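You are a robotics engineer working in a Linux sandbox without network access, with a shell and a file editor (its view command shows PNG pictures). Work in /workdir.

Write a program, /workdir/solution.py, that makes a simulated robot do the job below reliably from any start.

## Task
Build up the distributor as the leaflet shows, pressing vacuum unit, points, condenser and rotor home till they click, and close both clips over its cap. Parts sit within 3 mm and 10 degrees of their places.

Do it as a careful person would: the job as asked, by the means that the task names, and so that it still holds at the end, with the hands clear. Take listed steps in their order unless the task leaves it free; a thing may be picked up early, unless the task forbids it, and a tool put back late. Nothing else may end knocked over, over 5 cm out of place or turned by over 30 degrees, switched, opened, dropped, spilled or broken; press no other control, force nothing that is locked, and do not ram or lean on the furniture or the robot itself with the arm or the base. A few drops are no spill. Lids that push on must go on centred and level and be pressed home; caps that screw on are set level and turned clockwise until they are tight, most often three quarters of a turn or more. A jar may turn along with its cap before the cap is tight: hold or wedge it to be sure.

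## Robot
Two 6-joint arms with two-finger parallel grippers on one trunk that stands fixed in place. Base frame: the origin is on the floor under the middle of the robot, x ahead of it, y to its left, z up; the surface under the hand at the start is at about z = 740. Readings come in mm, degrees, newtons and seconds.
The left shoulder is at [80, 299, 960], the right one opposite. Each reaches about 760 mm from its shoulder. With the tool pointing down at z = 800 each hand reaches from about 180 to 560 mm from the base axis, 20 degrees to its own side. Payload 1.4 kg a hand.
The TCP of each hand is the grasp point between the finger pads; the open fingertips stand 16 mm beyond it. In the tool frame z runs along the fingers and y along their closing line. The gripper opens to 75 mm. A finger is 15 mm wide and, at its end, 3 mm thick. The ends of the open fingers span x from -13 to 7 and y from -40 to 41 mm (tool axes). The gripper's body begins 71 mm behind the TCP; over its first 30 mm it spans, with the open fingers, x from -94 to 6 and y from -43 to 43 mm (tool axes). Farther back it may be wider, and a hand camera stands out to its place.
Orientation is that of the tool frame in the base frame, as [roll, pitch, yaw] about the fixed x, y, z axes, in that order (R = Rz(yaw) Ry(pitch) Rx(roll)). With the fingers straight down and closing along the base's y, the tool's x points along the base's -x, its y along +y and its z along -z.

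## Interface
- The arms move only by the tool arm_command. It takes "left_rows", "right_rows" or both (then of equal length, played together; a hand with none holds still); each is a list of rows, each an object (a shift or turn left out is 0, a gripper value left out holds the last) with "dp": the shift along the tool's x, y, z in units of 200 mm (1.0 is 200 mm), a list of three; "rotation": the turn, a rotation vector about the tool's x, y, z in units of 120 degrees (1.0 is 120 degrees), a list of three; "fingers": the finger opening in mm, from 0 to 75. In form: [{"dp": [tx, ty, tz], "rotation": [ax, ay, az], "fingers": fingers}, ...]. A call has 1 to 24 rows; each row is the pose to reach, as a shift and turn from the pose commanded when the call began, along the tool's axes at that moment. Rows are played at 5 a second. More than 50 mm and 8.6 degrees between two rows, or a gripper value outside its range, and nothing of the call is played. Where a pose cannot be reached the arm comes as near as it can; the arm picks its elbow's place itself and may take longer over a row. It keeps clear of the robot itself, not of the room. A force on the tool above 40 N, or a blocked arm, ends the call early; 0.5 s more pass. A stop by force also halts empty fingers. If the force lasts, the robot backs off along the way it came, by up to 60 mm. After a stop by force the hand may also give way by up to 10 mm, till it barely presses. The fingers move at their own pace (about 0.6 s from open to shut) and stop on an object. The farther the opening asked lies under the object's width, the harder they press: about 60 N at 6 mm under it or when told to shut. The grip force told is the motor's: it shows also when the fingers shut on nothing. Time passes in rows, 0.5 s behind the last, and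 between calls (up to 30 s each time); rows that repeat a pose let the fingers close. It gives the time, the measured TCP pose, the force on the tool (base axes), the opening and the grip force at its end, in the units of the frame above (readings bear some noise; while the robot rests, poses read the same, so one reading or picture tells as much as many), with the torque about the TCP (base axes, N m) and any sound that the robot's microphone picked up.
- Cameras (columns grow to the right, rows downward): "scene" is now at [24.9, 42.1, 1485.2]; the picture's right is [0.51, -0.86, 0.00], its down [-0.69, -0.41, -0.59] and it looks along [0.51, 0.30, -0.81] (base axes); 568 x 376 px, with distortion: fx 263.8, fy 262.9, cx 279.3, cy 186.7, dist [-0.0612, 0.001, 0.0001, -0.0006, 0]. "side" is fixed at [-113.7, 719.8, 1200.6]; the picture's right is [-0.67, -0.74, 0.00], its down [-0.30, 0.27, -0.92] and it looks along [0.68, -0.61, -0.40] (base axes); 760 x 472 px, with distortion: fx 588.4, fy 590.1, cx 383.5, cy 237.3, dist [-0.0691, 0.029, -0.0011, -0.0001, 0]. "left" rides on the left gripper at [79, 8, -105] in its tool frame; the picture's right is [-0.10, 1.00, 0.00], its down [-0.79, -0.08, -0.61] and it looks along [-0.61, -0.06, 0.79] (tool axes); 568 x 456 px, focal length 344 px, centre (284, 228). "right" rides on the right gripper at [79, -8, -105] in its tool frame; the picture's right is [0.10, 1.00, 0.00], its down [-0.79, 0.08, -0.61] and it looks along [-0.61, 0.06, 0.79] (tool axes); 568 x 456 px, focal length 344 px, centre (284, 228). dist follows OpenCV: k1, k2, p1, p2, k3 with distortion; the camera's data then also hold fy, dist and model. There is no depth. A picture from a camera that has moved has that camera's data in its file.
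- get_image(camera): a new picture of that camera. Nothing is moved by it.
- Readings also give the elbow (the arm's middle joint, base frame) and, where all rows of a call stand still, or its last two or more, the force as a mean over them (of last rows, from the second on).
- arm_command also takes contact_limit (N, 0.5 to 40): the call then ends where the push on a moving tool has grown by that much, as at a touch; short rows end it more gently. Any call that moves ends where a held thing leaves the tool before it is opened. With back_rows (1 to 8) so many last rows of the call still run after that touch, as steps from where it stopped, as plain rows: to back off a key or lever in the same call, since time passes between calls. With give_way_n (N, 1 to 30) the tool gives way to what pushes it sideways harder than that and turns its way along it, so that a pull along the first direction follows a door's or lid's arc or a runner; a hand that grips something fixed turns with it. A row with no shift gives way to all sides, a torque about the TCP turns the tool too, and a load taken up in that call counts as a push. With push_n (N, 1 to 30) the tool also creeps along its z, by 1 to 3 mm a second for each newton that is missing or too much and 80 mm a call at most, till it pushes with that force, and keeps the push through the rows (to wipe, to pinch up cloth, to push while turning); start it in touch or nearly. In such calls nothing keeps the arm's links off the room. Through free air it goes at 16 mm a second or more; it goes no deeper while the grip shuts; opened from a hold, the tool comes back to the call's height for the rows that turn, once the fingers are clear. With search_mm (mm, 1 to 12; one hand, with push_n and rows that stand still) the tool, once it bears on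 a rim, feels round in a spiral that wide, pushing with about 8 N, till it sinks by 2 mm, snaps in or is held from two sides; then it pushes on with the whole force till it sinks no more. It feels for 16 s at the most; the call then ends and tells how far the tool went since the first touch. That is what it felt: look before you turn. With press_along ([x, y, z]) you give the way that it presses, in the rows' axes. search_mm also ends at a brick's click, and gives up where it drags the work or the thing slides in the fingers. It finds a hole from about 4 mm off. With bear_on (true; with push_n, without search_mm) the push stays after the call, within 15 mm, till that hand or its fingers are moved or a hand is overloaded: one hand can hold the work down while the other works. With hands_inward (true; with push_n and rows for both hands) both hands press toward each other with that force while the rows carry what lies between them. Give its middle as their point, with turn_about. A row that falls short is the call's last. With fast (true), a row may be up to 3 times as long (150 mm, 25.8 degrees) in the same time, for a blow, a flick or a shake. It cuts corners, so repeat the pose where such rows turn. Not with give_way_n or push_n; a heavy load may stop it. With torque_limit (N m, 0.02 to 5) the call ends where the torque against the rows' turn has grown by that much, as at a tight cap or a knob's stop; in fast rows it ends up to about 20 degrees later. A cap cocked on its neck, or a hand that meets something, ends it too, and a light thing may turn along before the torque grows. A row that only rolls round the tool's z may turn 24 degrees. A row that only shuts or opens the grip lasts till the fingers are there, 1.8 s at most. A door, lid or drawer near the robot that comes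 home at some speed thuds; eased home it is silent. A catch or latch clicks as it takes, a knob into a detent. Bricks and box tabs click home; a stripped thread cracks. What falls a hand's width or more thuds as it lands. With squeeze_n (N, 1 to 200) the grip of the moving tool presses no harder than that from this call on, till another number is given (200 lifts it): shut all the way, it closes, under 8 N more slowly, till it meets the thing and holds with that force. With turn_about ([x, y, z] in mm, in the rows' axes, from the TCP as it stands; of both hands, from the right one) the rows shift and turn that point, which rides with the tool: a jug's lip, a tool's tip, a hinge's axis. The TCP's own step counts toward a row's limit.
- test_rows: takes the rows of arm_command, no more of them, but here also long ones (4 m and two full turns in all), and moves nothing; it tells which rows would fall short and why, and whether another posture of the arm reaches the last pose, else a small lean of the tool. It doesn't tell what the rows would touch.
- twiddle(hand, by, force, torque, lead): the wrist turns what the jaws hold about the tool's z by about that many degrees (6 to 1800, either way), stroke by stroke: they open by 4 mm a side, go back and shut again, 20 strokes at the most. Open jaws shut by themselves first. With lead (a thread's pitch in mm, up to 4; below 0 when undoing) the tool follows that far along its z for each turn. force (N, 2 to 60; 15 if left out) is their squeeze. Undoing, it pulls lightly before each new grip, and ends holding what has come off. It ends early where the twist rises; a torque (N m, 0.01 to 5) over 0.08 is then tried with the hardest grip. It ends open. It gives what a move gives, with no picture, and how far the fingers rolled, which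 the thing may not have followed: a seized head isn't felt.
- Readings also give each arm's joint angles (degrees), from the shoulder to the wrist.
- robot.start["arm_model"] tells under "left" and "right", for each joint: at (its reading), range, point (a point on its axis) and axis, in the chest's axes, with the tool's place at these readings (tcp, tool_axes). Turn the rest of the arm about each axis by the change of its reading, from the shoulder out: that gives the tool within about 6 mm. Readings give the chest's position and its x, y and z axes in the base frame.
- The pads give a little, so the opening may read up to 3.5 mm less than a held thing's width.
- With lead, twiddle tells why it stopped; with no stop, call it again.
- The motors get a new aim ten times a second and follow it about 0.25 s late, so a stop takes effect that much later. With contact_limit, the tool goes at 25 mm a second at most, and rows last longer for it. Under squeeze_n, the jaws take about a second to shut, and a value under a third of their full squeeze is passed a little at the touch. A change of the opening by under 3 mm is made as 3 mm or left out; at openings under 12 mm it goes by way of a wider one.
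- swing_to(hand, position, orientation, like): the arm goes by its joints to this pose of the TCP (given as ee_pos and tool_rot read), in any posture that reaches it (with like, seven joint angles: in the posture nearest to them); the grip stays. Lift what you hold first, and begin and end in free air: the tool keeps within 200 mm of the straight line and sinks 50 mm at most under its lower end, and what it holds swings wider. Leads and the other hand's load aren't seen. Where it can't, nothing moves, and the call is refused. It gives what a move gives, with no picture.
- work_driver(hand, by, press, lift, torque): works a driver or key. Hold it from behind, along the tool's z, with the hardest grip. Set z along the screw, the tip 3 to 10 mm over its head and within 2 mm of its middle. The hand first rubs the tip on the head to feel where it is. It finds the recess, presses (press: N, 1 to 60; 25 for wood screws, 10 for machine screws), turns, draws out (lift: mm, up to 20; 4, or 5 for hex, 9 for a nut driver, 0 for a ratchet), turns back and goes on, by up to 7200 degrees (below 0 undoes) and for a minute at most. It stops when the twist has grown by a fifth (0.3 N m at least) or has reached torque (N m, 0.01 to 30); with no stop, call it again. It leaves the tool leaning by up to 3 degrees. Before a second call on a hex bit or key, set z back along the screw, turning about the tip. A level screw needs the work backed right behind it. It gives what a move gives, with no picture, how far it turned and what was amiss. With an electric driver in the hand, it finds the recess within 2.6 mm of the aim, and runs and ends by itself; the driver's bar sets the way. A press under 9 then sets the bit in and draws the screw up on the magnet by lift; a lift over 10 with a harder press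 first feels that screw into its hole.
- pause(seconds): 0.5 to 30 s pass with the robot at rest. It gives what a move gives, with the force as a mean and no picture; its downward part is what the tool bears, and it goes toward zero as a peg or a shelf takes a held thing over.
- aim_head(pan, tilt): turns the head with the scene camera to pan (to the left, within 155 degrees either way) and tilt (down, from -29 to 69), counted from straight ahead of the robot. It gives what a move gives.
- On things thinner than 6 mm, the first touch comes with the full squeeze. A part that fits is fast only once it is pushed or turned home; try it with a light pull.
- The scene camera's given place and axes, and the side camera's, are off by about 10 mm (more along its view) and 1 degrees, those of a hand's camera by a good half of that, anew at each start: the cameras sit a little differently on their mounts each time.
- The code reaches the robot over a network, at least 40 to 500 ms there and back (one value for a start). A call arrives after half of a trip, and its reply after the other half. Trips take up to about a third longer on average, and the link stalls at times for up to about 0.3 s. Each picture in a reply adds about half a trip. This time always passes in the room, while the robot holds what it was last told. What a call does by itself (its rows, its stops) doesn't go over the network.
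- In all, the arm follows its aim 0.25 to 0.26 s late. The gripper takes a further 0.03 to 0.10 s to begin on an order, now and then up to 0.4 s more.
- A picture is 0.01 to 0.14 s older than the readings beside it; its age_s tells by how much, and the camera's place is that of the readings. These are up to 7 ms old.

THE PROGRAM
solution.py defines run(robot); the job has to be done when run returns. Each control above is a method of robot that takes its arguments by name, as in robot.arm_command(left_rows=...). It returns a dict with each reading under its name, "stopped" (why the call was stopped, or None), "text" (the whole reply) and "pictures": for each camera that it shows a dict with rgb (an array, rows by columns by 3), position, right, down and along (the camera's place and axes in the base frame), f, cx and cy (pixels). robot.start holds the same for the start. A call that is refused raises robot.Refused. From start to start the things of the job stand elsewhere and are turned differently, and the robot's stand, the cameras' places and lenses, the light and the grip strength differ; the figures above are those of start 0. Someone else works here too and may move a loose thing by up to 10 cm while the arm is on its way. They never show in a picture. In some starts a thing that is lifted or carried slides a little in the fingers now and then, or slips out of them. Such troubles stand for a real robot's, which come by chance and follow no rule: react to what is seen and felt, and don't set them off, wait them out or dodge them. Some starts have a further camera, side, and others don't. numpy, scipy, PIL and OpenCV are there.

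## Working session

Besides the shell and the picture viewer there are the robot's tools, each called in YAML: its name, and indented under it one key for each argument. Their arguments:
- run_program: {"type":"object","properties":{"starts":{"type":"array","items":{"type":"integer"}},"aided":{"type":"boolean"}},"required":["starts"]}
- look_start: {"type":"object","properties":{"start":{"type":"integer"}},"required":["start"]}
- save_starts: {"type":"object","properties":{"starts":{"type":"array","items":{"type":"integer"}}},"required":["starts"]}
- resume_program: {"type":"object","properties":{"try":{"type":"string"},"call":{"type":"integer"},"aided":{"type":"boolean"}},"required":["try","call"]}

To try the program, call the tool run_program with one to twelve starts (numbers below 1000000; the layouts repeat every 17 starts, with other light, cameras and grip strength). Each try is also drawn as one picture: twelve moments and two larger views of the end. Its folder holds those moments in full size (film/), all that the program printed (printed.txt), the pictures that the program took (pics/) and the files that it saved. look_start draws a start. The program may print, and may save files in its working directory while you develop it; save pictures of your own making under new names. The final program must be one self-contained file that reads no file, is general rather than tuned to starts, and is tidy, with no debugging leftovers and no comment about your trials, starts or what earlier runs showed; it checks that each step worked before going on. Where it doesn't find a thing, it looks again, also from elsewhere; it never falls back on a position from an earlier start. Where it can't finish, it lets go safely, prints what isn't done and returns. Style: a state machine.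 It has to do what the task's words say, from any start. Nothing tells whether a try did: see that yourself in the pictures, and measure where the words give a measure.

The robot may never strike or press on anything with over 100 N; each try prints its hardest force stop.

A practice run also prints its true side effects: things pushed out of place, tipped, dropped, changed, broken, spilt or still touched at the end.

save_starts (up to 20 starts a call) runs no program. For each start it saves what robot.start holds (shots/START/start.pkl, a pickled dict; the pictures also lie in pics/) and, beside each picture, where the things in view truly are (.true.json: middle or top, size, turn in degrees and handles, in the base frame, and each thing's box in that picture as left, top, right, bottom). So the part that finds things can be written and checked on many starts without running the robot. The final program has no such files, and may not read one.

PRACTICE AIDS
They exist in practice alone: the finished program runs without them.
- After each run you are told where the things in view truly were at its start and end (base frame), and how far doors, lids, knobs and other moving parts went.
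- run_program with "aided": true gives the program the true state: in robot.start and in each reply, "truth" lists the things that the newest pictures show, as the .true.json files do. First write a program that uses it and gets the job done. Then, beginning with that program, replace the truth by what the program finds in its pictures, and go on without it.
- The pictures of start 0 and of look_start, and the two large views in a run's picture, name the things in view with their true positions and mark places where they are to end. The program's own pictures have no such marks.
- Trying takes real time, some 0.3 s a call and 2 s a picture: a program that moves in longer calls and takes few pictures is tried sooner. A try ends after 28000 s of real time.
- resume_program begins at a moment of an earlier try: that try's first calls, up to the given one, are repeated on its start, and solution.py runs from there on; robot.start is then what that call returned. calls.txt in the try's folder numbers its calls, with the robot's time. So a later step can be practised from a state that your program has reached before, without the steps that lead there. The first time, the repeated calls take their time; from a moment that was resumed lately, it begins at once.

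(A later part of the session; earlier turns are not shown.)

```bash
cd /workdir && cat kfit.py sfm.py t5.py t3.py t4.py t1.py t2.py tab.py exp/e2.py exp/e3.py
```

```text
from mdl import *
from kin0 import SIDE,read_q,read_pose,mount,ik
from scipy.optimize import least_squares
def chain(h,q):
    s=SIDE[h]
    T0=pose(rz(-s*q[0]),(60,300*s,960)); T1=T0@pose(ry(q[1]),(20,0,0)); T2=T1@pose(ry(q[2]-90),(0,0,264)); T3=T2@pose(ry(q[3]-90),(245,0,60))
    T4=T3@pose(rx(s*(q[4]-90)),(0,0,-74)); T5=T4@pose(rz(s*q[5])); return [T0,T1,T2,T3,T4,T5,T5@pose(DOWN,(-44,0,-166.3))]
def torques(h,q):
    F=chain(h,q); s=SIDE[h]
    ms=[(1,1.3,(0,0,132)),(2,0.95,(120,0,54)),(3,0.47,(0,0,-54)),(4,0.4,(0,0,-35)),(5,0.75,(-10,0,-85))]
    ax=[(0,0,-s),(0,1,0),(0,1,0),(0,1,0),(s,0,0),(0,0,s)]
    return np.array([sum(np.cross(carry(F[k],c)-F[j][:3,3],[0,0,-9.81e-3*m])@(F[j][:3,:3]@ax[j]) for k,m,c in ms if k>=j) for j in range(6)])
def prep(D):
    pics=[p for p in D['pics'] if p['cam']!='scene']
    for p in pics:
        h=p['cam']; p['q']=ik(h,getpic(p).frame@inv(mount(h))); p['tau']=torques(h,p['q'])
        k=[i for i,l in enumerate(D['log']) if l[3]['t']==p['r']['t']][0]
        hist=[read_q(l[3],h) for l in D['log'][:k+1]]; d=np.zeros(6)
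        for a,b in zip(hist[:-1],hist[1:]): d=np.clip(d+(b-a)/1.0,-1,1)
        p['dir']=d; p['slack']=ik(h,D['log'][k][2])-p['q']
    return pics
def campose(p,x):
    q=p['q']+x[:6]+x[12:18]*p['tau']+x[18:24]*p['dir']
    return chain(p['cam'],q)[-1]@mount(p['cam'])@step_pose(x[6:12])
def residuals(Ts,M,f=344):
    Ts=np.array(Ts); out=[]
    for k,c in((0,2),(1,4)):
        T=Ts[M[:,k].astype(int)]; r=np.column_stack([(M[:,c:c+2]-[283.5,227.5])/np.reshape(f,(-1,1)) if np.ndim(f)==0 else (M[:,c:c+2]-[283.5,227.5])/f[M[:,k].astype(int),None],np.ones(len(M))]); d=np.einsum('nij,nj->ni',T[:,:3,:3],r)
        out.append(T[:,:2,3]+d[:,:2]*((740-T[:,2,3])/d[:,2])[:,None])
    return (out[0]-out[1]).ravel()
if __name__=='__main__':
    D=pickle.load(open(sys.argv[1]+'/data.pkl','rb')); pics=prep(D); M=np.load(sys.argv[1]+'/matches.npy')
    sig=np.tile([3]*6+[5,5,5,.6,.6,.6]+[.3,.3,.3,.6,1,1]+[.5]*6+[5],2)
    def poses(x): return [campose(p,x[:25] if p['cam']=='left' else x[25:]) for p in pics]
    foc=lambda x:np.array([344+(x[24] if p['cam']=='left' else x[49]) for p in pics])
    x=np.zeros(50)
    for fs in(8,3,1,.7):
        def f(x):
            r=residuals(poses(x),M,foc(x)).reshape(-1,2); n=np.linalg.norm(r,axis=1,keepdims=True)+1e-9
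            return np.concatenate([(r/n*np.sqrt(np.log1p((n/fs)**2))).ravel(),x/sig])
        x=least_squares(f,x,max_nfev=12).x
        r=np.linalg.norm(residuals(poses(x),M,foc(x)).reshape(-1,2),axis=1); print(fs,np.percentile(r,[25,50,75,90]))
    for a in(x[:25],x[25:]): print('off',a[:6],'mount',a[6:12],'\n compl',a[12:18],'back',a[18:24],a[24])
    pickle.dump((x,poses(x)),open(sys.argv[1]+'/kin.pkl','wb'))
    for p in pics[::6]: print(p['cam'],p['tau'],p['dir'],p['slack'])
from mdl import *
import kin0
from scipy.optimize import least_squares
from scipy.sparse import lil_matrix
def matches(pics):
    sift=cv2.SIFT_create(3000,contrastThreshold=0.008,edgeThreshold=25); feats=[]
    fm=np.full((456,568),255,np.uint8); cv2.fillPoly(fm,[np.array([[0,456],[0,370],[30,340],[165,180],[215,180],[215,370],[350,340],[355,170],[400,170],[568,340],[568,456]])],0)
    S=1.6
    for p in pics:
        pic=getpic(p); T=pic.frame; d=T[:3,:3]@pic.rays([284,120]); c=T[:3,3]+d*(740-T[2,3])/d[2]
        g=(np.stack(np.meshgrid(np.arange(900),np.arange(900)),-1)-450)/S+c[:2]
        X=carry(inv(T),np.dstack([g,np.full((900,900),740.)])); u=pic.project(X).astype(np.float32)
        im=cv2.remap(cv2.cvtColor(p['rgb'],cv2.COLOR_RGB2GRAY),u[...,0],u[...,1],cv2.INTER_CUBIC).astype(np.float32)
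        mk=cv2.remap(fm,u[...,0],u[...,1],cv2.INTER_NEAREST)*((X[...,2]>50)&(X[...,2]<420))
        rgb=cv2.remap(pic.rgb,u[...,0],u[...,1],cv2.INTER_LINEAR)+1
        wood=(rgb[...,0]/rgb[...,2]>1.25)&(rgb[...,0]/rgb[...,2]<2.0)&(rgb[...,0]/rgb[...,1]<1.35)&(rgb[...,0]>90)
        mk=cv2.erode(cv2.morphologyEx((mk*wood).astype(np.uint8),cv2.MORPH_CLOSE,np.ones((3,3))),np.ones((15,15)))
        b=lambda x,s:cv2.GaussianBlur(x,(0,0),s); m=(mk>0).astype(np.float32)
        hp=b(im,1.5)/(b(im,7)+1)-1
        feats.append((pic,c,hp.astype(np.float32),mk>0))
    out=[]
    for i,(pa,ca,ha,ma) in enumerate(feats):
        corners=cv2.goodFeaturesToTrack(ha,40,0.02,40,mask=cv2.erode(ma.astype(np.uint8),np.ones((41,41))),blockSize=21)
        if corners is None: continue
        for j,(pb,cb,hb,mb) in enumerate(feats):
            if j==i or norm(ca-cb)>260: continue
            A=[];B=[]
            for x,y in corners[:,0].astype(int):
                w=(np.array([x,y])-450)/S+ca[:2]; xb,yb=np.round((w-cb[:2])*S+450).astype(int); r=24;R=75
                if min(x,y)<r or max(x,y)>899-r or min(xb,yb)<R+r or max(xb,yb)>899-R-r or not mb[yb,xb]: continue
                cc=cv2.matchTemplate(hb[yb-R-r:yb+R+r+1,xb-R-r:xb+R+r+1],ha[y-r:y+r+1,x-r:x+r+1],cv2.TM_CCOEFF_NORMED)
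                _,mx,_,(u,v)=cv2.minMaxLoc(cc)
                if mx<0.75 or min(u,v)<1 or max(u,v)>2*R-1 or not mb[yb-R+v,xb-R+u]: continue
                c2=cc.copy(); c2[max(v-6,0):v+7,max(u-6,0):u+7]=0
                if c2.max()>mx-0.06: continue
                du=.5*(cc[v,u+1]-cc[v,u-1])/(2*cc[v,u]-cc[v,u+1]-cc[v,u-1]); dv=.5*(cc[v+1,u]-cc[v-1,u])/(2*cc[v,u]-cc[v+1,u]-cc[v-1,u])
                wb=(np.array([xb-R+u+du,yb-R+v+dv])-450)/S+cb[:2]
                out.append((i,j,*pa.project(carry(inv(pa.frame),[*w,740])),*pb.project(carry(inv(pb.frame),[*wb,740]))))
    return np.array(out)
if __name__=='__main__':
    D=pickle.load(open(sys.argv[1]+'/data.pkl','rb')); pics=[p for p in D['pics'] if p['cam']!='scene']
    M=matches(pics); print(M.shape,np.bincount(M[:,:2].astype(int).ravel())); np.save(sys.argv[1]+'/matches.npy',M)
from mdl import *
from kin0 import mount,SIDE,read_pose
import mdl
D=pickle.load(open('runs/007_start12/data.pkl','rb'))
def sil(pic,m,T,zmin=-46):
    o=Outline(pic,m,T,spacing=4); k=(o.sides.min(1)<0)&(o.local[:,2]>zmin)
    for a in('local','pixels','normals','length','sides'): setattr(o,a,getattr(o,a)[k])
    o.source=(o.source[0][k],o.source[1][k]); return o
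groups=[]
for h,ids in(('left',range(5)),('right',range(6,11))):
    groups.append([h,[(getpic(D['pics'][i]),D['pics'][i]['r'][h+'_opening']) for i in ids],inv(mount(h))])
for s in range(17):
    d=pickle.load(open(f'shots/{s}/start.pkl','rb'))
    for h in SIDE: groups.append([h,[(getpic(d['pictures'][h]),d[h+'_opening'])],inv(mount(h))])
p=P(FP); 
for k,t in enumerate([24,21,14.5,9.5,5.5,4,2.8,1.5]): p[f't{k}']=t
def init(g):
    pic,op=g[1][0]; m=Mesh(*fingers(p,op)); T=g[2]; o=sil(pic,m,T); J=pixel_slopes(pic,T,o.local,o.normals); best=[]
    out=np.where(o.sides[:,:1]<0,1,-1)*o.normals; g_=np.log(pic.rgb.mean(2)+8)
    st=np.arange(-14,14.1,1.); X=np.stack(np.meshgrid(st,st,st),-1).reshape(-1,3); sc=[]
    for c in range(0,len(X),4000):
        u=pic.project(carry(T,o.local[::3,None]+X[None,c:c+4000])); n=out[::3,None]
        sc.append(np.clip(sample(g_,u+2.5*n)-sample(g_,u-2.5*n),-.3,.5).mean(0))
    g[2]=T@shift(*X[np.concatenate(sc).argmax()])
for g in groups: init(g)
free=[k for k in p if k[0] in 'fmt' and k[1]!='0']+['n7','n6','u7','j3','j2','j1','j4']; k=len(free); p0=dict(p)
L0=np.diag(1/np.array([5,5,5,.6,.6,.6])**2)
for w in (3,2,1.5,1.2,1,.8,.7,.7):
    cache={}; data=[]
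    for gi,(h,vs,T) in enumerate(groups):
        for pic,op in vs:
            if op not in cache:
                m=Mesh(*fingers(p,op)); cache[op]=m,np.array([(np.vstack([s[0] for s in fingers(P(p,**{n:p[n]+.01}),op)])-m.points)/.01 for n in free])
            m,dV=cache[op]; o=sil(pic,m,T); pl,cl=edge_peaks(pic,o,max(3,2.5*w)); J=pixel_slopes(pic,T,o.local,o.normals); e,sh=o.source
            K=np.einsum('knj,nj->nk',dV[:,e[:,0]]*(1-sh)+dV[:,e[:,1]]*sh,J[:,:3]); data.append((gi,pl,cl,np.hstack([K,J]),o.length))
    x=np.zeros(k+6*len(groups))
    for it in range(8):
        A=np.zeros((len(x),len(x))); b=np.zeros(len(x)); A[:k,:k]+=np.eye(k)/4; b[:k]-=(x[:k]+[p[f]-p0[f] for f in free])/4; sc=[];rs=[]
        for gi,pl,cl,JJ,ln in data:
            idx=np.r_[0:k,k+6*gi:k+6*gi+6]; r,tr=match_edges(pl,cl,JJ@x[idx],w); W=tr*ln/(10*w*w); A[np.ix_(idx,idx)]+=JJ.T@(JJ*W[:,None]); b[idx]+=JJ.T@(W*r); sc.append(tr.mean()); rs.append(np.sqrt((W*r*r).sum()/W.sum()))
        for gi,(h,vs,T) in enumerate(groups):
            s=np.r_[k+6*gi:k+6*gi+6]; f=lambda d:step_between(mount(h),inv(T@step_pose(d))); e0=f(x[s]); Jp=np.array([(f(x[s]+.01*d)-e0)/.01 for d in np.eye(6)]).T
            A[np.ix_(s,s)]+=Jp.T@L0@Jp; b[s]-=Jp.T@L0@e0
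        x+=np.linalg.solve(A,b)
    for j,f in enumerate(free): p[f]+=x[j]
    for gi,g in enumerate(groups): g[2]=g[2]@step_pose(x[k+6*gi:k+6*gi+6])
print(np.array(sc),np.mean(rs))
for c in 'fnmtuij': print(c,np.array([p[f'{c}{i}'] for i in range(8)]))
E=np.array([step_between(mount(h),inv(T)) for h,vs,T in groups]); print(E[:2],groups[26][0],E[26:28]); print(E[2:].mean(0),E[2:].std(0), np.abs(E).max(0))
ims=[]
for gi,vi in((0,0),(1,3),(5,0)):
    h,vs,T=groups[gi]; pic,op=vs[vi]; pic.raw=(255*(pic.raw/255.)**.6).astype(np.uint8); ims.append(draw(pic,[(Outline(pic,Mesh(*fingers(p,op)),T),(0,0,255))],2.4,box=(110,150,480,320)))
pickle.dump(dict(p),open('fing.pkl','wb'))
cv2.imwrite('v/a.png',tile(ims,2))
from mdl import *
D=pickle.load(open('runs/006_start12/data.pkl','rb')); x,TS=pickle.load(open('runs/006_start12/kin.pkl','rb'))
G=shift(413,-25,740)@inv(pose(rz(-1.8),(413+5,-25-11.7,740))); TS=[G@T for T in TS]
tg=dict(plate=('plate',(269,271)),vac=('vac',(304,149)),cond=('cond',(554,244)),shaft=('shaft',(279,2)),w1=('weight',(287,-241)),w2=('weight',(305,-155)),cap=('cap',(474,-292)),points=('points',(545,-34)),rotor=('rotor',(499,-50)))
out={}; ims=[]
for tag,(name,c) in tg.items():
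    m=Mesh(*MODELS[name][0](MODELS[name][1])); ids=[i for i,p in enumerate(D['pics']) if p['tag']==tag and i!=98]
    Rs=[rx(90),rx(-90)] if name=='points' else [ry(65)@rz(a) for a in range(0,180,15)] if name=='shaft' else [np.eye(3)]
    cands=[]
    for R in Rs:
        for yaw in (range(0,360,6) if name!='shaft' else range(180,205,4)):
            Q=rz(yaw)@R; cands.append(pose(Q,(*(np.array(c)-(Q@m.middle)[:2]),740-(m.points@Q.T)[:,2].min())))
    sel=ids[::max(1,len(ids)//4)]
    s,T=search([getpic(D['pics'][i]) for i in sel],[TS[i-1] for i in sel],m,cands,6)
    print(tag,s/len(sel),carry(T,m.middle),heading(T[:3,0]),heading(T[:3,2])); out[tag]=(name,T,{i:inv(TS[i-1])@T for i in ids})
    for i in sel[:2]:
        pic=getpic(D['pics'][i]); im=draw(pic,[(Outline(pic,m,inv(TS[i-1])@T,spacing=4),(0,0,255))],2.2 if name in('plate','shaft','vac') else 1.4 if name=='cap' else 3); ims.append(im[:330,:330])
pickle.dump(out,open('parts0.pkl','wb')); cv2.imwrite('v/a.png',tile(ims,6))
from mdl import *
D=pickle.load(open('runs/006_start12/data.pkl','rb')); O=pickle.load(open('parts0.pkl','rb'))
fixed=dict(plate=['R'],vac=['rr','L'],cond=['a','b'],shaft=['R','L'],weight=['hy'],cap=['cz'],points=['a','b'],rotor=['r'])
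WP.update(arc=95); KP.update(z3=61,z4=66); PP.update(fx=32.6)
out={}; ims=[]
for tag,(name,T,V) in O.items():
    b,p=MODELS[name]; m=Mesh(*b(p)); views=[]
    for i,T in V.items():
        pic=getpic(D['pics'][i]); T,s=coarse(pic,m,T,R=7.5); T,s,o=fit6(pic,m,T,widths=(1.5,1),sig=(1.5,1.5,1.5,1,1,1)); views.append([pic,T])
    print(tag); p=refine(b,p,[k for k in p if k not in fixed[name]],views,(1.5,1.2,1,.8,.7,.6,.6),sigp=1.0,sigT=(1,1,1,1,1,1))
    out[tag]=(name,dict(p),{i:v[1] for i,v in zip(V,views)}); m=Mesh(*b(p))
    for pic,T in views[1::max(1,len(views)//2)][:2]:
        im=draw(pic,[(Outline(pic,m,T,spacing=4),(0,0,255))],2.2 if name in('plate','shaft','vac') else 1.6 if name=='cap' else 3.5); ims.append(im[:380,:380])
pickle.dump(out,open('parts1.pkl','wb')); cv2.imwrite('v/a.png',tile(ims[:8]+ims[8:10]+ims[12:],4))
from mdl import *
D=pickle.load(open('runs/006_start12/data.pkl','rb')); p,V=pickle.load(open('house.pkl','rb')); p=P(p)
p.update(ro=45.4,zr=82.5,ri=41.5,ch1=1.5,zf=72.7,rb=6.3,ch2=1.5,z0=66,fx=33.4,fz=80,l0=45.6,l1=48.8,lw=11,lz0=68,lz1=82.3,vo=10,vx=46,vi=6.3,ch3=1.2,vz=56,e0=6.8,e1=8.8,ez0=61,ez1=69,cl=35.4,ct=.8,tl=12.5)
ids=list(V); views=[[getpic(D['pics'][i]),V[i]] for i in ids]
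free=[k for k in HP if k not in('r0','sh')]
p=refine(house,p,['vo','vx','vi','vz','lw','z0','lz0'],views,(2,1.5,1),sigT=(.01,)*6,verbose=False)
p=refine(house,p,free,views,(1,.8,.7,.6,.6))
pickle.dump((dict(p),{i:v[1] for i,v in zip(ids,views)}),open('house2.pkl','wb'))
m=Mesh(*house(p)); ims=[]
for i,v in zip(ids,views):
    if i in(33,32,48,50): ims.append(draw(v[0],[(Outline(v[0],m,v[1],spacing=4),(0,0,255))],3,box=(110,0,430,200)))
cv2.imwrite('v/a.png',tile(ims,2))
from mdl import *
D=pickle.load(open('runs/006_start12/data.pkl','rb')); p,V=pickle.load(open('house.pkl','rb'))
views=[(getpic(D['pics'][i]),T) for i,T in V.items()]
ims=[accum(views,circles(),(36,60),(53,87)),accum(views,circles(),(2,62),(14,80)),accum(views,lines(1,-8,8,mirror=True),(42,60),(56,87)),accum(views,lines(1,-15,15),(28,66),(40,87)),
 accum([v for v,i in zip(views,V) if i in(32,33,34,47,48,50)],lambda y,z:(lambda t:(np.stack([-48.5+0*t+0*y[:,None],y[:,None]*np.cos(t),z[:,None]+y[:,None]*np.sin(t)],-1),np.stack([0*t,-np.sin(t),np.cos(t)],-1)[None]))(np.linspace(3,6.5,20)),(3,48),(14,66))]
cv2.imwrite('v/a.png',tile(ims,5))
import json,glob,pickle
for s in range(17):
    th={}
    for c in ['scene','side','left','right']:
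        try: d=json.load(open(f'shots/{s}/pics/000_{c}.true.json'))
        except: print('no',c); continue
        for t in d['things']:
            th[(t['name'],tuple(t['centre']))]=t
    st=pickle.load(open(f'shots/{s}/start.pkl','rb'))
    print('---',s,st['left_ee_pos'],st['right_ee_pos'],st['head pan, tilt'])
    for k,t in sorted(th.items()):
        print('  ',t['name'],t['centre'],t.get('yaw'),t.get('tilt'),t.get('pivot',''))
def run(robot):
    g=Rig(robot)
    park={h:pose(DOWN,(200,420*SIDE[h],980)) for h in SIDE}
    g.swing('left',park['left']); g.swing('right',park['right'])
    g.look('scene'); 
    tg={'left':[('plate',(269,271,749),770),('vac',(304,149,763),795),('cond',(554,244,748),770),('house',(413,-25,805),835),('shaft',(279,2,762),810)],
        'right':[('house',(413,-25,805),835),('shaft',(279,2,762),810),('w1',(287,-241,744),765),('w2',(305,-155,744),765),('cap',(474,-292,800),860),('points',(545,-34,747),770),('rotor',(499,-50,749),770)]}
    obst=[((413,-25),95,825),((474,-292),55,845),((279,2),50,800),((304,149),35,790)]
    def clear(T):
        pts=[(0,y,16) for y in(-42,42)]+[(x,y,-60) for x in(-94,-44,6) for y in(-85,0,85)]+[(x,y,-20) for x in(-40,6) for y in(-60,60)]+[(100,y,-95) for y in(-25,25)]
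        for p in pts:
            w=(T@[*p,1])[:3]
            if w[2]<760: return False
            if w[0]>570+(w[2]-740)*0.5-15 and abs(w[1]+15)<230: return False
            for c,r,z in obst:
                if math.hypot(w[0]-c[0],w[1]-c[1])<r+15 and w[2]<z+12: return False
        return True
    for h in tg:
        for name,t,zmin in tg[h]:
            az=math.degrees(math.atan2(t[1]-300*SIDE[h],t[0]-60))
            for dy,p in [(-100,-15),(-100,10),(-50,20),(-50,-15),(0,-20),(0,0),(0,30),(50,20),(50,-15),(100,10),(100,-15)]:
                ok=False
                for d in range(150 if name not in('house','cap') else 190,260,8):
                    T=view_pose(t,d,az+dy,p,off=22)
                    if margin(h,T)>5 and clear(T) and (T@[0,0,16,1])[2]>zmin: ok=True;break
                if not ok: print(name,dy,p,'none'); continue
                up=lambda T:pose(T[:3,:3],[*T[:2,3],max(T[2,3],900)])
                try:
                    if g.cmd[h][2,3]<899 and margin(h,up(g.cmd[h]))>0: g.move(h,up(g.cmd[h]),mm=45)
                    g.swing(h,up(T) if margin(h,up(T))>2 else T); g.move(h,T,hold=3); g.look(h,name)
                except robot.Refused as e: print('ref',name,e)
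        g.move(h,up(g.cmd[h])); g.swing(h,park[h])
    g.save()
def run(robot):
    g=Rig(robot)
    park={h:pose(DOWN,(200,420*SIDE[h],980)) for h in SIDE}
    g.swing('left',park['left']); g.swing('right',park['right'])
    for h in SIDE:
        T=pose(rz(-20*SIDE[h])@DOWN,(330,250*SIDE[h] if h=='left' else -380,870)); g.swing(h,T)
        for f in (75,60,45,30,15,0):
            g.move(h,T,fingers=f,hold=4); g.look(h,f'own')
        g.move(h,T,fingers=40,hold=3); g.swing(h,park[h])
    # the left gripper as the right camera sees it
    for yaw in (-135,-90,-45,0,45):
        T=pose(rz(yaw)@DOWN,(280,30,900)); g.swing('left',T)
        for p,vy in ((45,70),(60,70)):
            V=view_pose((285,30,925),230,vy,p,off=22)
            print(yaw,p,margin('left',T),margin('right',V),V[:3,3])
            try: g.swing('right',V); g.pause(.5); g.look('right','other')
            except robot.Refused as e: print(e)
        g.swing('right',park['right'])
    g.swing('left',park['left'])
    # small steps
    T=pose(rz(-20)@ry(-10)@DOWN,(480,150,860)); g.swing('left',T); q0=ik('left',T)
    for k in range(4): g.pause(1); print('rest',(ik('left',read_pose(g.r,'left'))-q0).round(2))
    for j in range(6):
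        out=[]
        for d in (.25,.5,.75,1,1.5,1.25,1,.75,.5,.25,0,-.5,0):
            q=q0.copy(); q[j]+=d; g.move('left',fk('left',q)); e=ik('left',read_pose(g.r,'left'))-q0; out.append((d,round(e[j],2)))
        print(j,' '.join(f'{a}:{b}' for a,b in out),e.round(2),g.r['t'])
    g.save()
```

View /workdir/start0/pics/000_scene.png

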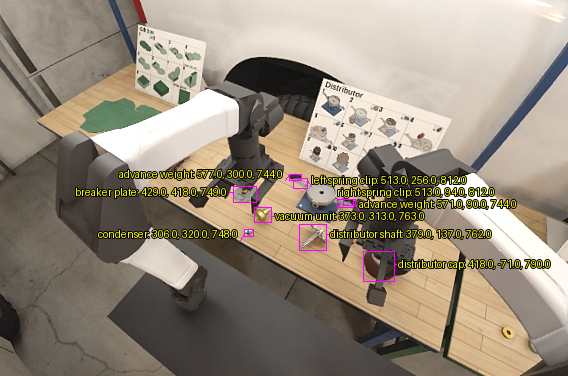

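View /workdir/start0/pics/000_side.png

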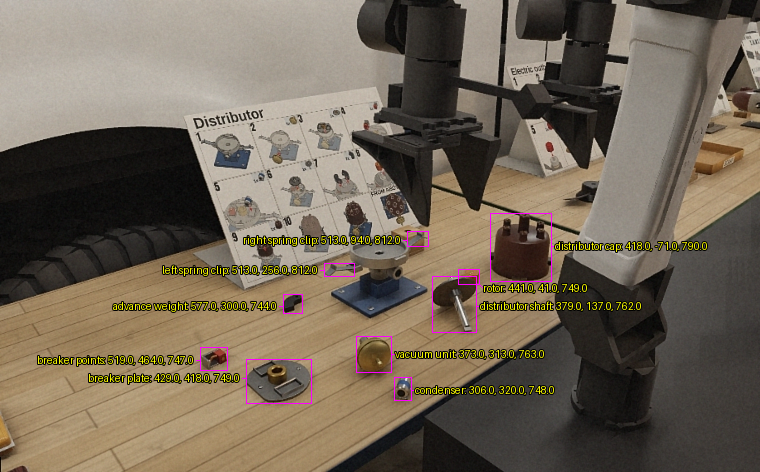

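```bash
cd /workdir && python3 tab.py
```

```text
--- 0 [267.1, 290.2, 991.5] [271.7, -14.8, 992.2] [30.7, 53.6]
   advance weight [571.0, 90.0, 744.0] -10.0 0 
   advance weight [577.0, 300.0, 744.0] -10.0 0 
   breaker plate [429.0, 418.0, 749.0] 0.0 0 
   breaker points [519.0, 464.0, 747.0] 4.0 90 
   condenser [306.0, 320.0, 748.0] 35.0 0 
   distributor cap [418.0, -71.0, 790.0] -145.0 0 
   distributor shaft [379.0, 137.0, 762.0] 63.0 65 
   left spring clip [513.0, 256.0, 812.0] None None [513.0, 231.0, 806.0]
   right spring clip [513.0, 94.0, 812.0] None None [513.0, 119.0, 806.0]
   rotor [441.0, 41.0, 749.0] 94.0 0 
   vacuum unit [373.0, 313.0, 763.0] -110.0 90 
--- 1 [294.9, 261.9, 992.0] [298.8, -398.1, 988.3] [-0.5, 60.4]
   advance weight [544.0, 66.0, 744.0] 132.0 0 
   advance weight [599.0, 395.0, 744.0] -115.0 0 
   brass thrust washer [398.0, -435.0, 744.0] -90.0 0 
   breaker plate [619.0, 206.0, 749.0] -92.0 0 
   breaker points [427.0, 166.0, 747.0] -8.0 90 
   condenser [465.0, 346.0, 748.0] -9.0 0 
   distributor cap [444.0, -189.0, 790.0] -174.0 0 
   distributor shaft [433.0, 30.0, 762.0] -88.0 65 
   left spring clip [513.0, 256.0, 812.0] None None [513.0, 231.0, 806.0]
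   new propeller [523.0, -500.0, 757.0] -90.0 0 
   right spring clip [513.0, 94.0, 812.0] None None [513.0, 119.0, 806.0]
   rotor [371.0, 137.0, 749.0] -162.0 0 
   vacuum unit [321.0, 315.0, 763.0] -98.0 90 
   zinc anode [398.0, -510.0, 747.0] -90.0 0 
--- 2 [271.3, 36.3, 993.6] [285.0, -172.8, 992.5] [-10.8, 61.0]
   advance weight [378.0, -79.0, 744.0] 79.0 0 
   advance weight [478.0, -227.0, 744.0] -37.0 0 
   breaker plate [394.0, 172.0, 749.0] 64.0 0 
   breaker points [565.0, -24.0, 747.0] -86.0 90 
   condenser [540.0, 64.0, 748.0] 83.0 0 
   distributor cap [402.0, -398.0, 790.0] -102.0 0 
   distributor shaft [362.0, -277.0, 762.0] -99.0 65 
   left spring clip [463.0, 7.0, 812.0] None None [463.0, -19.0, 806.0]
   right spring clip [463.0, -156.0, 812.0] None None [463.0, -131.0, 806.0]
   rotor [317.0, -117.0, 749.0] -102.0 0 
   vacuum unit [335.0, 39.0, 763.0] -110.0 90 
--- 3 [306.9, 301.5, 992.9] [315.5, -425.1, 992.3] [-46.2, 51.1]
   advance weight [418.0, -291.0, 744.0] 76.0 0 
   advance weight [552.0, -394.0, 744.0] -153.0 0 
   breaker plate [328.0, -244.0, 749.0] 73.0 0 
   breaker points [724.0, -183.0, 747.0] -75.0 90 
   condenser [694.0, -261.0, 748.0] -20.0 0 
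   distributor cap [221.0, -477.0, 790.0] -105.0 0 
   distributor leaflet [641.0, -517.0, 873.0] -135.0 0 
   distributor shaft [381.0, -463.0, 762.0] -88.0 65 
   left spring clip [544.0, -252.0, 812.0] None None [526.0, -270.0, 806.0]
   right spring clip [429.0, -367.0, 812.0] None None [447.0, -349.0, 806.0]
   rotor [276.0, -608.0, 749.0] -27.0 0 
   vacuum unit [496.0, -79.0, 763.0] -117.0 90 
--- 4 [262.2, 78.5, 992.6] [306.7, -132.8, 992.8] [-7.0, 61.3]
   advance weight [384.0, -300.0, 744.0] 70.0 0 
   advance weight [406.0, -226.0, 744.0] -147.0 0 
   breaker plate [256.0, 61.0, 749.0] 56.0 0 
   breaker points [419.0, 285.0, 747.0] 0.0 90 
   condenser [521.0, 125.0, 748.0] 48.0 0 
   distributor cap [649.0, -316.0, 790.0] 119.0 0 
   distributor leaflet [682.0, 48.0, 873.0] -85.0 0 
   distributor shaft [355.0, -79.0, 762.0] 32.0 65 
   left spring clip [463.0, 107.0, 812.0] None None [463.0, 81.0, 806.0]
   right spring clip [463.0, -56.0, 812.0] None None [463.0, -31.0, 806.0]
   rotor [343.0, 54.0, 749.0] -88.0 0 
   vacuum unit [395.0, 190.0, 763.0] -72.0 90 
--- 5 [293.5, 156.9, 991.6] [261.4, -79.9, 992.3] [18.3, 59.6]
   advance weight [311.0, 51.0, 744.0] -68.0 0 
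   advance weight [465.0, -100.0, 744.0] -167.0 0 
   breaker plate [452.0, 23.0, 749.0] 99.0 0 
   breaker points [419.0, 244.0, 747.0] 126.0 90 
   condenser [407.0, 453.0, 748.0] 147.0 0 
   distributor cap [611.0, -120.0, 790.0] 76.0 0 
   distributor shaft [502.0, 331.0, 762.0] 47.0 65 
   left spring clip [513.0, 256.0, 812.0] None None [513.0, 231.0, 806.0]
   right spring clip [513.0, 94.0, 812.0] None None [513.0, 119.0, 806.0]
   rotor [619.0, 120.0, 749.0] -78.0 0 
   vacuum unit [349.0, 314.0, 763.0] -86.0 90 
--- 6 [304.4, 252.8, 992.0] [270.7, -34.6, 992.4] [24.5, 60.2]
   advance weight [384.0, 57.0, 744.0] -107.0 0 
   advance weight [401.0, -22.0, 744.0] 149.0 0 
   breaker plate [350.0, 252.0, 749.0] 50.0 0 
   breaker points [436.0, 281.0, 747.0] 13.0 90 
   condenser [408.0, 344.0, 748.0] -136.0 0 
   distributor cap [525.0, 42.0, 790.0] -122.0 0 
   distributor shaft [393.0, 87.0, 762.0] -140.0 65 
   left spring clip [513.0, 306.0, 812.0] None None [513.0, 281.0, 806.0]
   right spring clip [513.0, 144.0, 812.0] None None [513.0, 169.0, 806.0]
   rotor [597.0, 280.0, 749.0] -49.0 0 
   vacuum unit [495.0, 347.0, 763.0] -116.0 90 
--- 7 [290.1, 265.7, 1026.5] [298.3, -400.7, 989.6] [20.1, 55.1]
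   advance weight [317.0, 79.0, 744.0] -57.0 0 
   advance weight [411.0, -110.0, 744.0] 47.0 0 
   brass thrust washer [398.0, -435.0, 744.0] -90.0 0 
   breaker plate [379.0, 177.0, 749.0] 141.0 0 
   breaker points [509.0, 493.0, 747.0] -167.0 90 
   condenser [595.0, 304.0, 748.0] -122.0 0 
   distributor cap [662.0, -164.0, 790.0] -38.0 0 
   distributor shaft [494.0, 19.0, 762.0] -162.0 65 
   left spring clip [513.0, 257.0, 812.0] None None [513.0, 231.0, 806.0]
   new propeller [523.0, -500.0, 757.0] -90.0 0 
   right spring clip [513.0, 94.0, 812.0] None None [513.0, 119.0, 806.0]
   rotor [610.0, 96.0, 749.0] 40.0 0 
   vacuum unit [399.0, 305.0, 763.0] -65.0 90 
   zinc anode [398.0, -510.0, 747.0] -90.0 0 
--- 8 [310.9, 119.6, 992.9] [259.5, -81.7, 993.1] [9.3, 62.9]
   advance weight [238.0, -88.0, 744.0] -144.0 0 
   advance weight [525.0, 6.0, 744.0] 177.0 0 
   breaker plate [483.0, 243.0, 749.0] -45.0 0 
   breaker points [327.0, 246.0, 747.0] -44.0 90 
   condenser [426.0, 469.0, 748.0] -103.0 0 
   distributor cap [337.0, -260.0, 790.0] -148.0 0 
   distributor leaflet [677.0, 75.0, 873.0] -90.0 0 
   distributor shaft [368.0, -78.0, 763.0] -125.0 67 
   left spring clip [413.0, 156.0, 812.0] None None [413.0, 131.0, 806.0]
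   right spring clip [413.0, -6.0, 812.0] None None [413.0, 19.0, 806.0]
   rotor [526.0, -152.0, 749.0] 150.0 0 
   vacuum unit [283.0, 139.0, 763.0] -67.0 90 
--- 9 [289.9, 166.9, 992.5] [311.8, -120.3, 992.3] [3.6, 59.4]
   advance weight [290.0, 121.0, 744.0] -87.0 0 
   advance weight [338.0, -113.0, 744.0] -5.0 0 
   brass thrust washer [398.0, -485.0, 744.0] -90.0 0 
   breaker plate [618.0, 75.0, 749.0] -171.0 0 
   breaker points [644.0, 190.0, 747.0] 119.0 90 
   condenser [412.0, 211.0, 748.0] 140.0 0 
   distributor cap [377.0, 27.0, 790.0] -80.0 0 
   distributor shaft [496.0, 262.0, 787.0] 164.0 0 
   left spring clip [513.0, 207.0, 812.0] None None [513.0, 181.0, 806.0]
   right spring clip [513.0, 44.0, 812.0] None None [513.0, 69.0, 806.0]
   rotor [511.0, -217.0, 749.0] -53.0 0 
   vacuum unit [326.0, 190.0, 763.0] -101.0 90 
--- 10 [311.1, 242.5, 992.1] [266.7, -55.0, 993.1] [4.0, 59.8]
   advance weight [414.0, 85.0, 744.0] 102.0 0 
   advance weight [518.0, 189.0, 744.0] 113.0 0 
   breaker plate [559.0, 441.0, 749.0] 165.0 0 
   breaker points [574.0, 325.0, 747.0] -82.0 90 
   condenser [526.0, 255.0, 748.0] 32.0 0 
   distributor cap [602.0, -257.0, 790.0] 15.0 0 
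   distributor shaft [457.0, -134.0, 762.0] 163.0 65 
   left spring clip [513.0, 157.0, 812.0] None None [513.0, 131.0, 806.0]
   right spring clip [513.0, -6.0, 812.0] None None [513.0, 19.0, 806.0]
   rotor [341.0, 129.0, 749.0] 150.0 0 
   vacuum unit [341.0, 195.0, 763.0] -92.0 90 
--- 11 [330.0, 260.7, 991.7] [271.0, -29.8, 992.3] [18.0, 59.0]
   advance weight [341.0, -31.0, 744.0] -91.0 0 
   advance weight [484.0, 26.0, 744.0] -133.0 0 
   breaker plate [397.0, 152.0, 749.0] 83.0 0 
   breaker points [515.0, 494.0, 747.0] -66.0 90 
   condenser [440.0, 357.0, 748.0] -89.0 0 
   distributor cap [538.0, -102.0, 790.0] -77.0 0 
   distributor shaft [570.0, 137.0, 780.0] -180.0 35 
   left spring clip [513.0, 306.0, 812.0] None None [513.0, 281.0, 806.0]
   right spring clip [513.0, 144.0, 812.0] None None [513.0, 169.0, 806.0]
   rotor [363.0, 52.0, 749.0] -9.0 0 
   vacuum unit [401.0, 251.0, 763.0] -114.0 90 
--- 12 [259.4, 83.7, 994.0] [325.3, -222.7, 992.5] [-0.1, 64.0]
   advance weight [287.0, -241.0, 744.0] 92.0 0 
   advance weight [305.0, -155.0, 744.0] 91.0 0 
   breaker plate [269.0, 271.0, 749.0] -72.0 0 
   breaker points [545.0, -34.0, 747.0] -167.0 90 
   condenser [554.0, 244.0, 748.0] 167.0 0 
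   distributor cap [474.0, -292.0, 790.0] 168.0 0 
   distributor leaflet [672.0, -15.0, 873.0] -90.0 0 
   distributor shaft [279.0, 2.0, 762.0] 102.0 65 
   left spring clip [413.0, 56.0, 812.0] None None [413.0, 31.0, 806.0]
   right spring clip [413.0, -106.0, 812.0] None None [413.0, -81.0, 806.0]
   rotor [499.0, -50.0, 749.0] 125.0 0 
   vacuum unit [304.0, 149.0, 763.0] -118.0 90 
--- 13 [309.3, 125.9, 992.3] [296.1, -148.5, 1028.7] [2.6, 61.5]
   advance weight [519.0, -211.0, 744.0] -27.0 0 
   advance weight [544.0, 154.0, 744.0] -102.0 0 
   breaker plate [545.0, 322.0, 749.0] 30.0 0 
   breaker points [531.0, -4.0, 747.0] 124.0 90 
   condenser [379.0, 389.0, 748.0] 130.0 0 
   distributor cap [326.0, 33.0, 790.0] -175.0 0 
   distributor leaflet [727.0, 75.0, 873.0] -90.0 0 
   distributor shaft [407.0, -120.0, 762.0] 155.0 65 
   left spring clip [463.0, 156.0, 812.0] None None [463.0, 131.0, 806.0]
   right spring clip [463.0, -6.0, 812.0] None None [463.0, 19.0, 806.0]
   rotor [445.0, -292.0, 749.0] 40.0 0 
   vacuum unit [334.0, 169.0, 763.0] -80.0 90 
--- 14 [305.2, 302.2, 991.0] [238.5, -364.1, 991.5] [-23.2, 59.3]
   advance weight [238.0, -456.0, 744.0] 16.0 0 
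   advance weight [336.0, -708.0, 744.0] 58.0 0 
   breaker plate [658.0, -102.0, 749.0] 12.0 0 
   breaker points [416.0, -64.0, 747.0] 172.0 90 
   condenser [542.0, -173.0, 748.0] -67.0 0 
   distributor cap [356.0, -520.0, 790.0] 125.0 0 
   distributor shaft [287.0, -315.0, 762.0] 87.0 65 
   left spring clip [544.0, -252.0, 812.0] None None [526.0, -270.0, 806.0]
   right spring clip [429.0, -367.0, 812.0] None None [447.0, -349.0, 806.0]
   rotor [565.0, -247.0, 749.0] -54.0 0 
   vacuum unit [438.0, -144.0, 763.0] -126.0 90 
--- 15 [308.1, 249.4, 1027.1] [285.4, -423.8, 989.7] [21.0, 63.8]
   advance weight [329.0, -85.0, 744.0] 110.0 0 
   advance weight [491.0, -8.0, 744.0] 160.0 0 
   brass thrust washer [398.0, -485.0, 744.0] -90.0 0 
   breaker plate [413.0, 510.0, 749.0] 29.0 0 
   breaker points [571.0, 234.0, 747.0] -50.0 90 
   condenser [452.0, 367.0, 748.0] -106.0 0 
   distributor cap [558.0, -204.0, 790.0] 17.0 0 
   distributor shaft [399.0, 50.0, 762.0] 161.0 65 
   left spring clip [513.0, 206.0, 812.0] None None [513.0, 181.0, 806.0]
   new propeller [523.0, -550.0, 757.0] -90.0 0 
   right spring clip [513.0, 44.0, 812.0] None None [513.0, 69.0, 806.0]
   rotor [571.0, -101.0, 749.0] 42.0 0 
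   vacuum unit [380.0, 178.0, 763.0] -104.0 90 
   zinc anode [398.0, -560.0, 747.0] -90.0 0 
--- 16 [297.9, 327.2, 992.1] [311.4, -367.1, 989.9] [10.7, 58.7]
   advance weight [343.0, -40.0, 744.0] -26.0 0 
   advance weight [411.0, 104.0, 744.0] -4.0 0 
   brass thrust washer [398.0, -435.0, 744.0] -90.0 0 
   breaker plate [603.0, 518.0, 749.0] 104.0 0 
   breaker points [458.0, 544.0, 747.0] 74.0 90 
   condenser [361.0, 441.0, 748.0] 54.0 0 
   distributor cap [558.0, -148.0, 790.0] -157.0 0 
   distributor shaft [463.0, 11.0, 762.0] -94.0 65 
   left spring clip [513.0, 256.0, 812.0] None None [513.0, 231.0, 806.0]
   new propeller [523.0, -500.0, 757.0] -90.0 0 
   right spring clip [513.0, 94.0, 812.0] None None [513.0, 119.0, 806.0]
   rotor [331.0, 95.0, 749.0] 14.0 0 
   vacuum unit [375.0, 366.0, 763.0] -58.0 90 
   zinc anode [398.0, -510.0, 747.0] -90.0 0 
```

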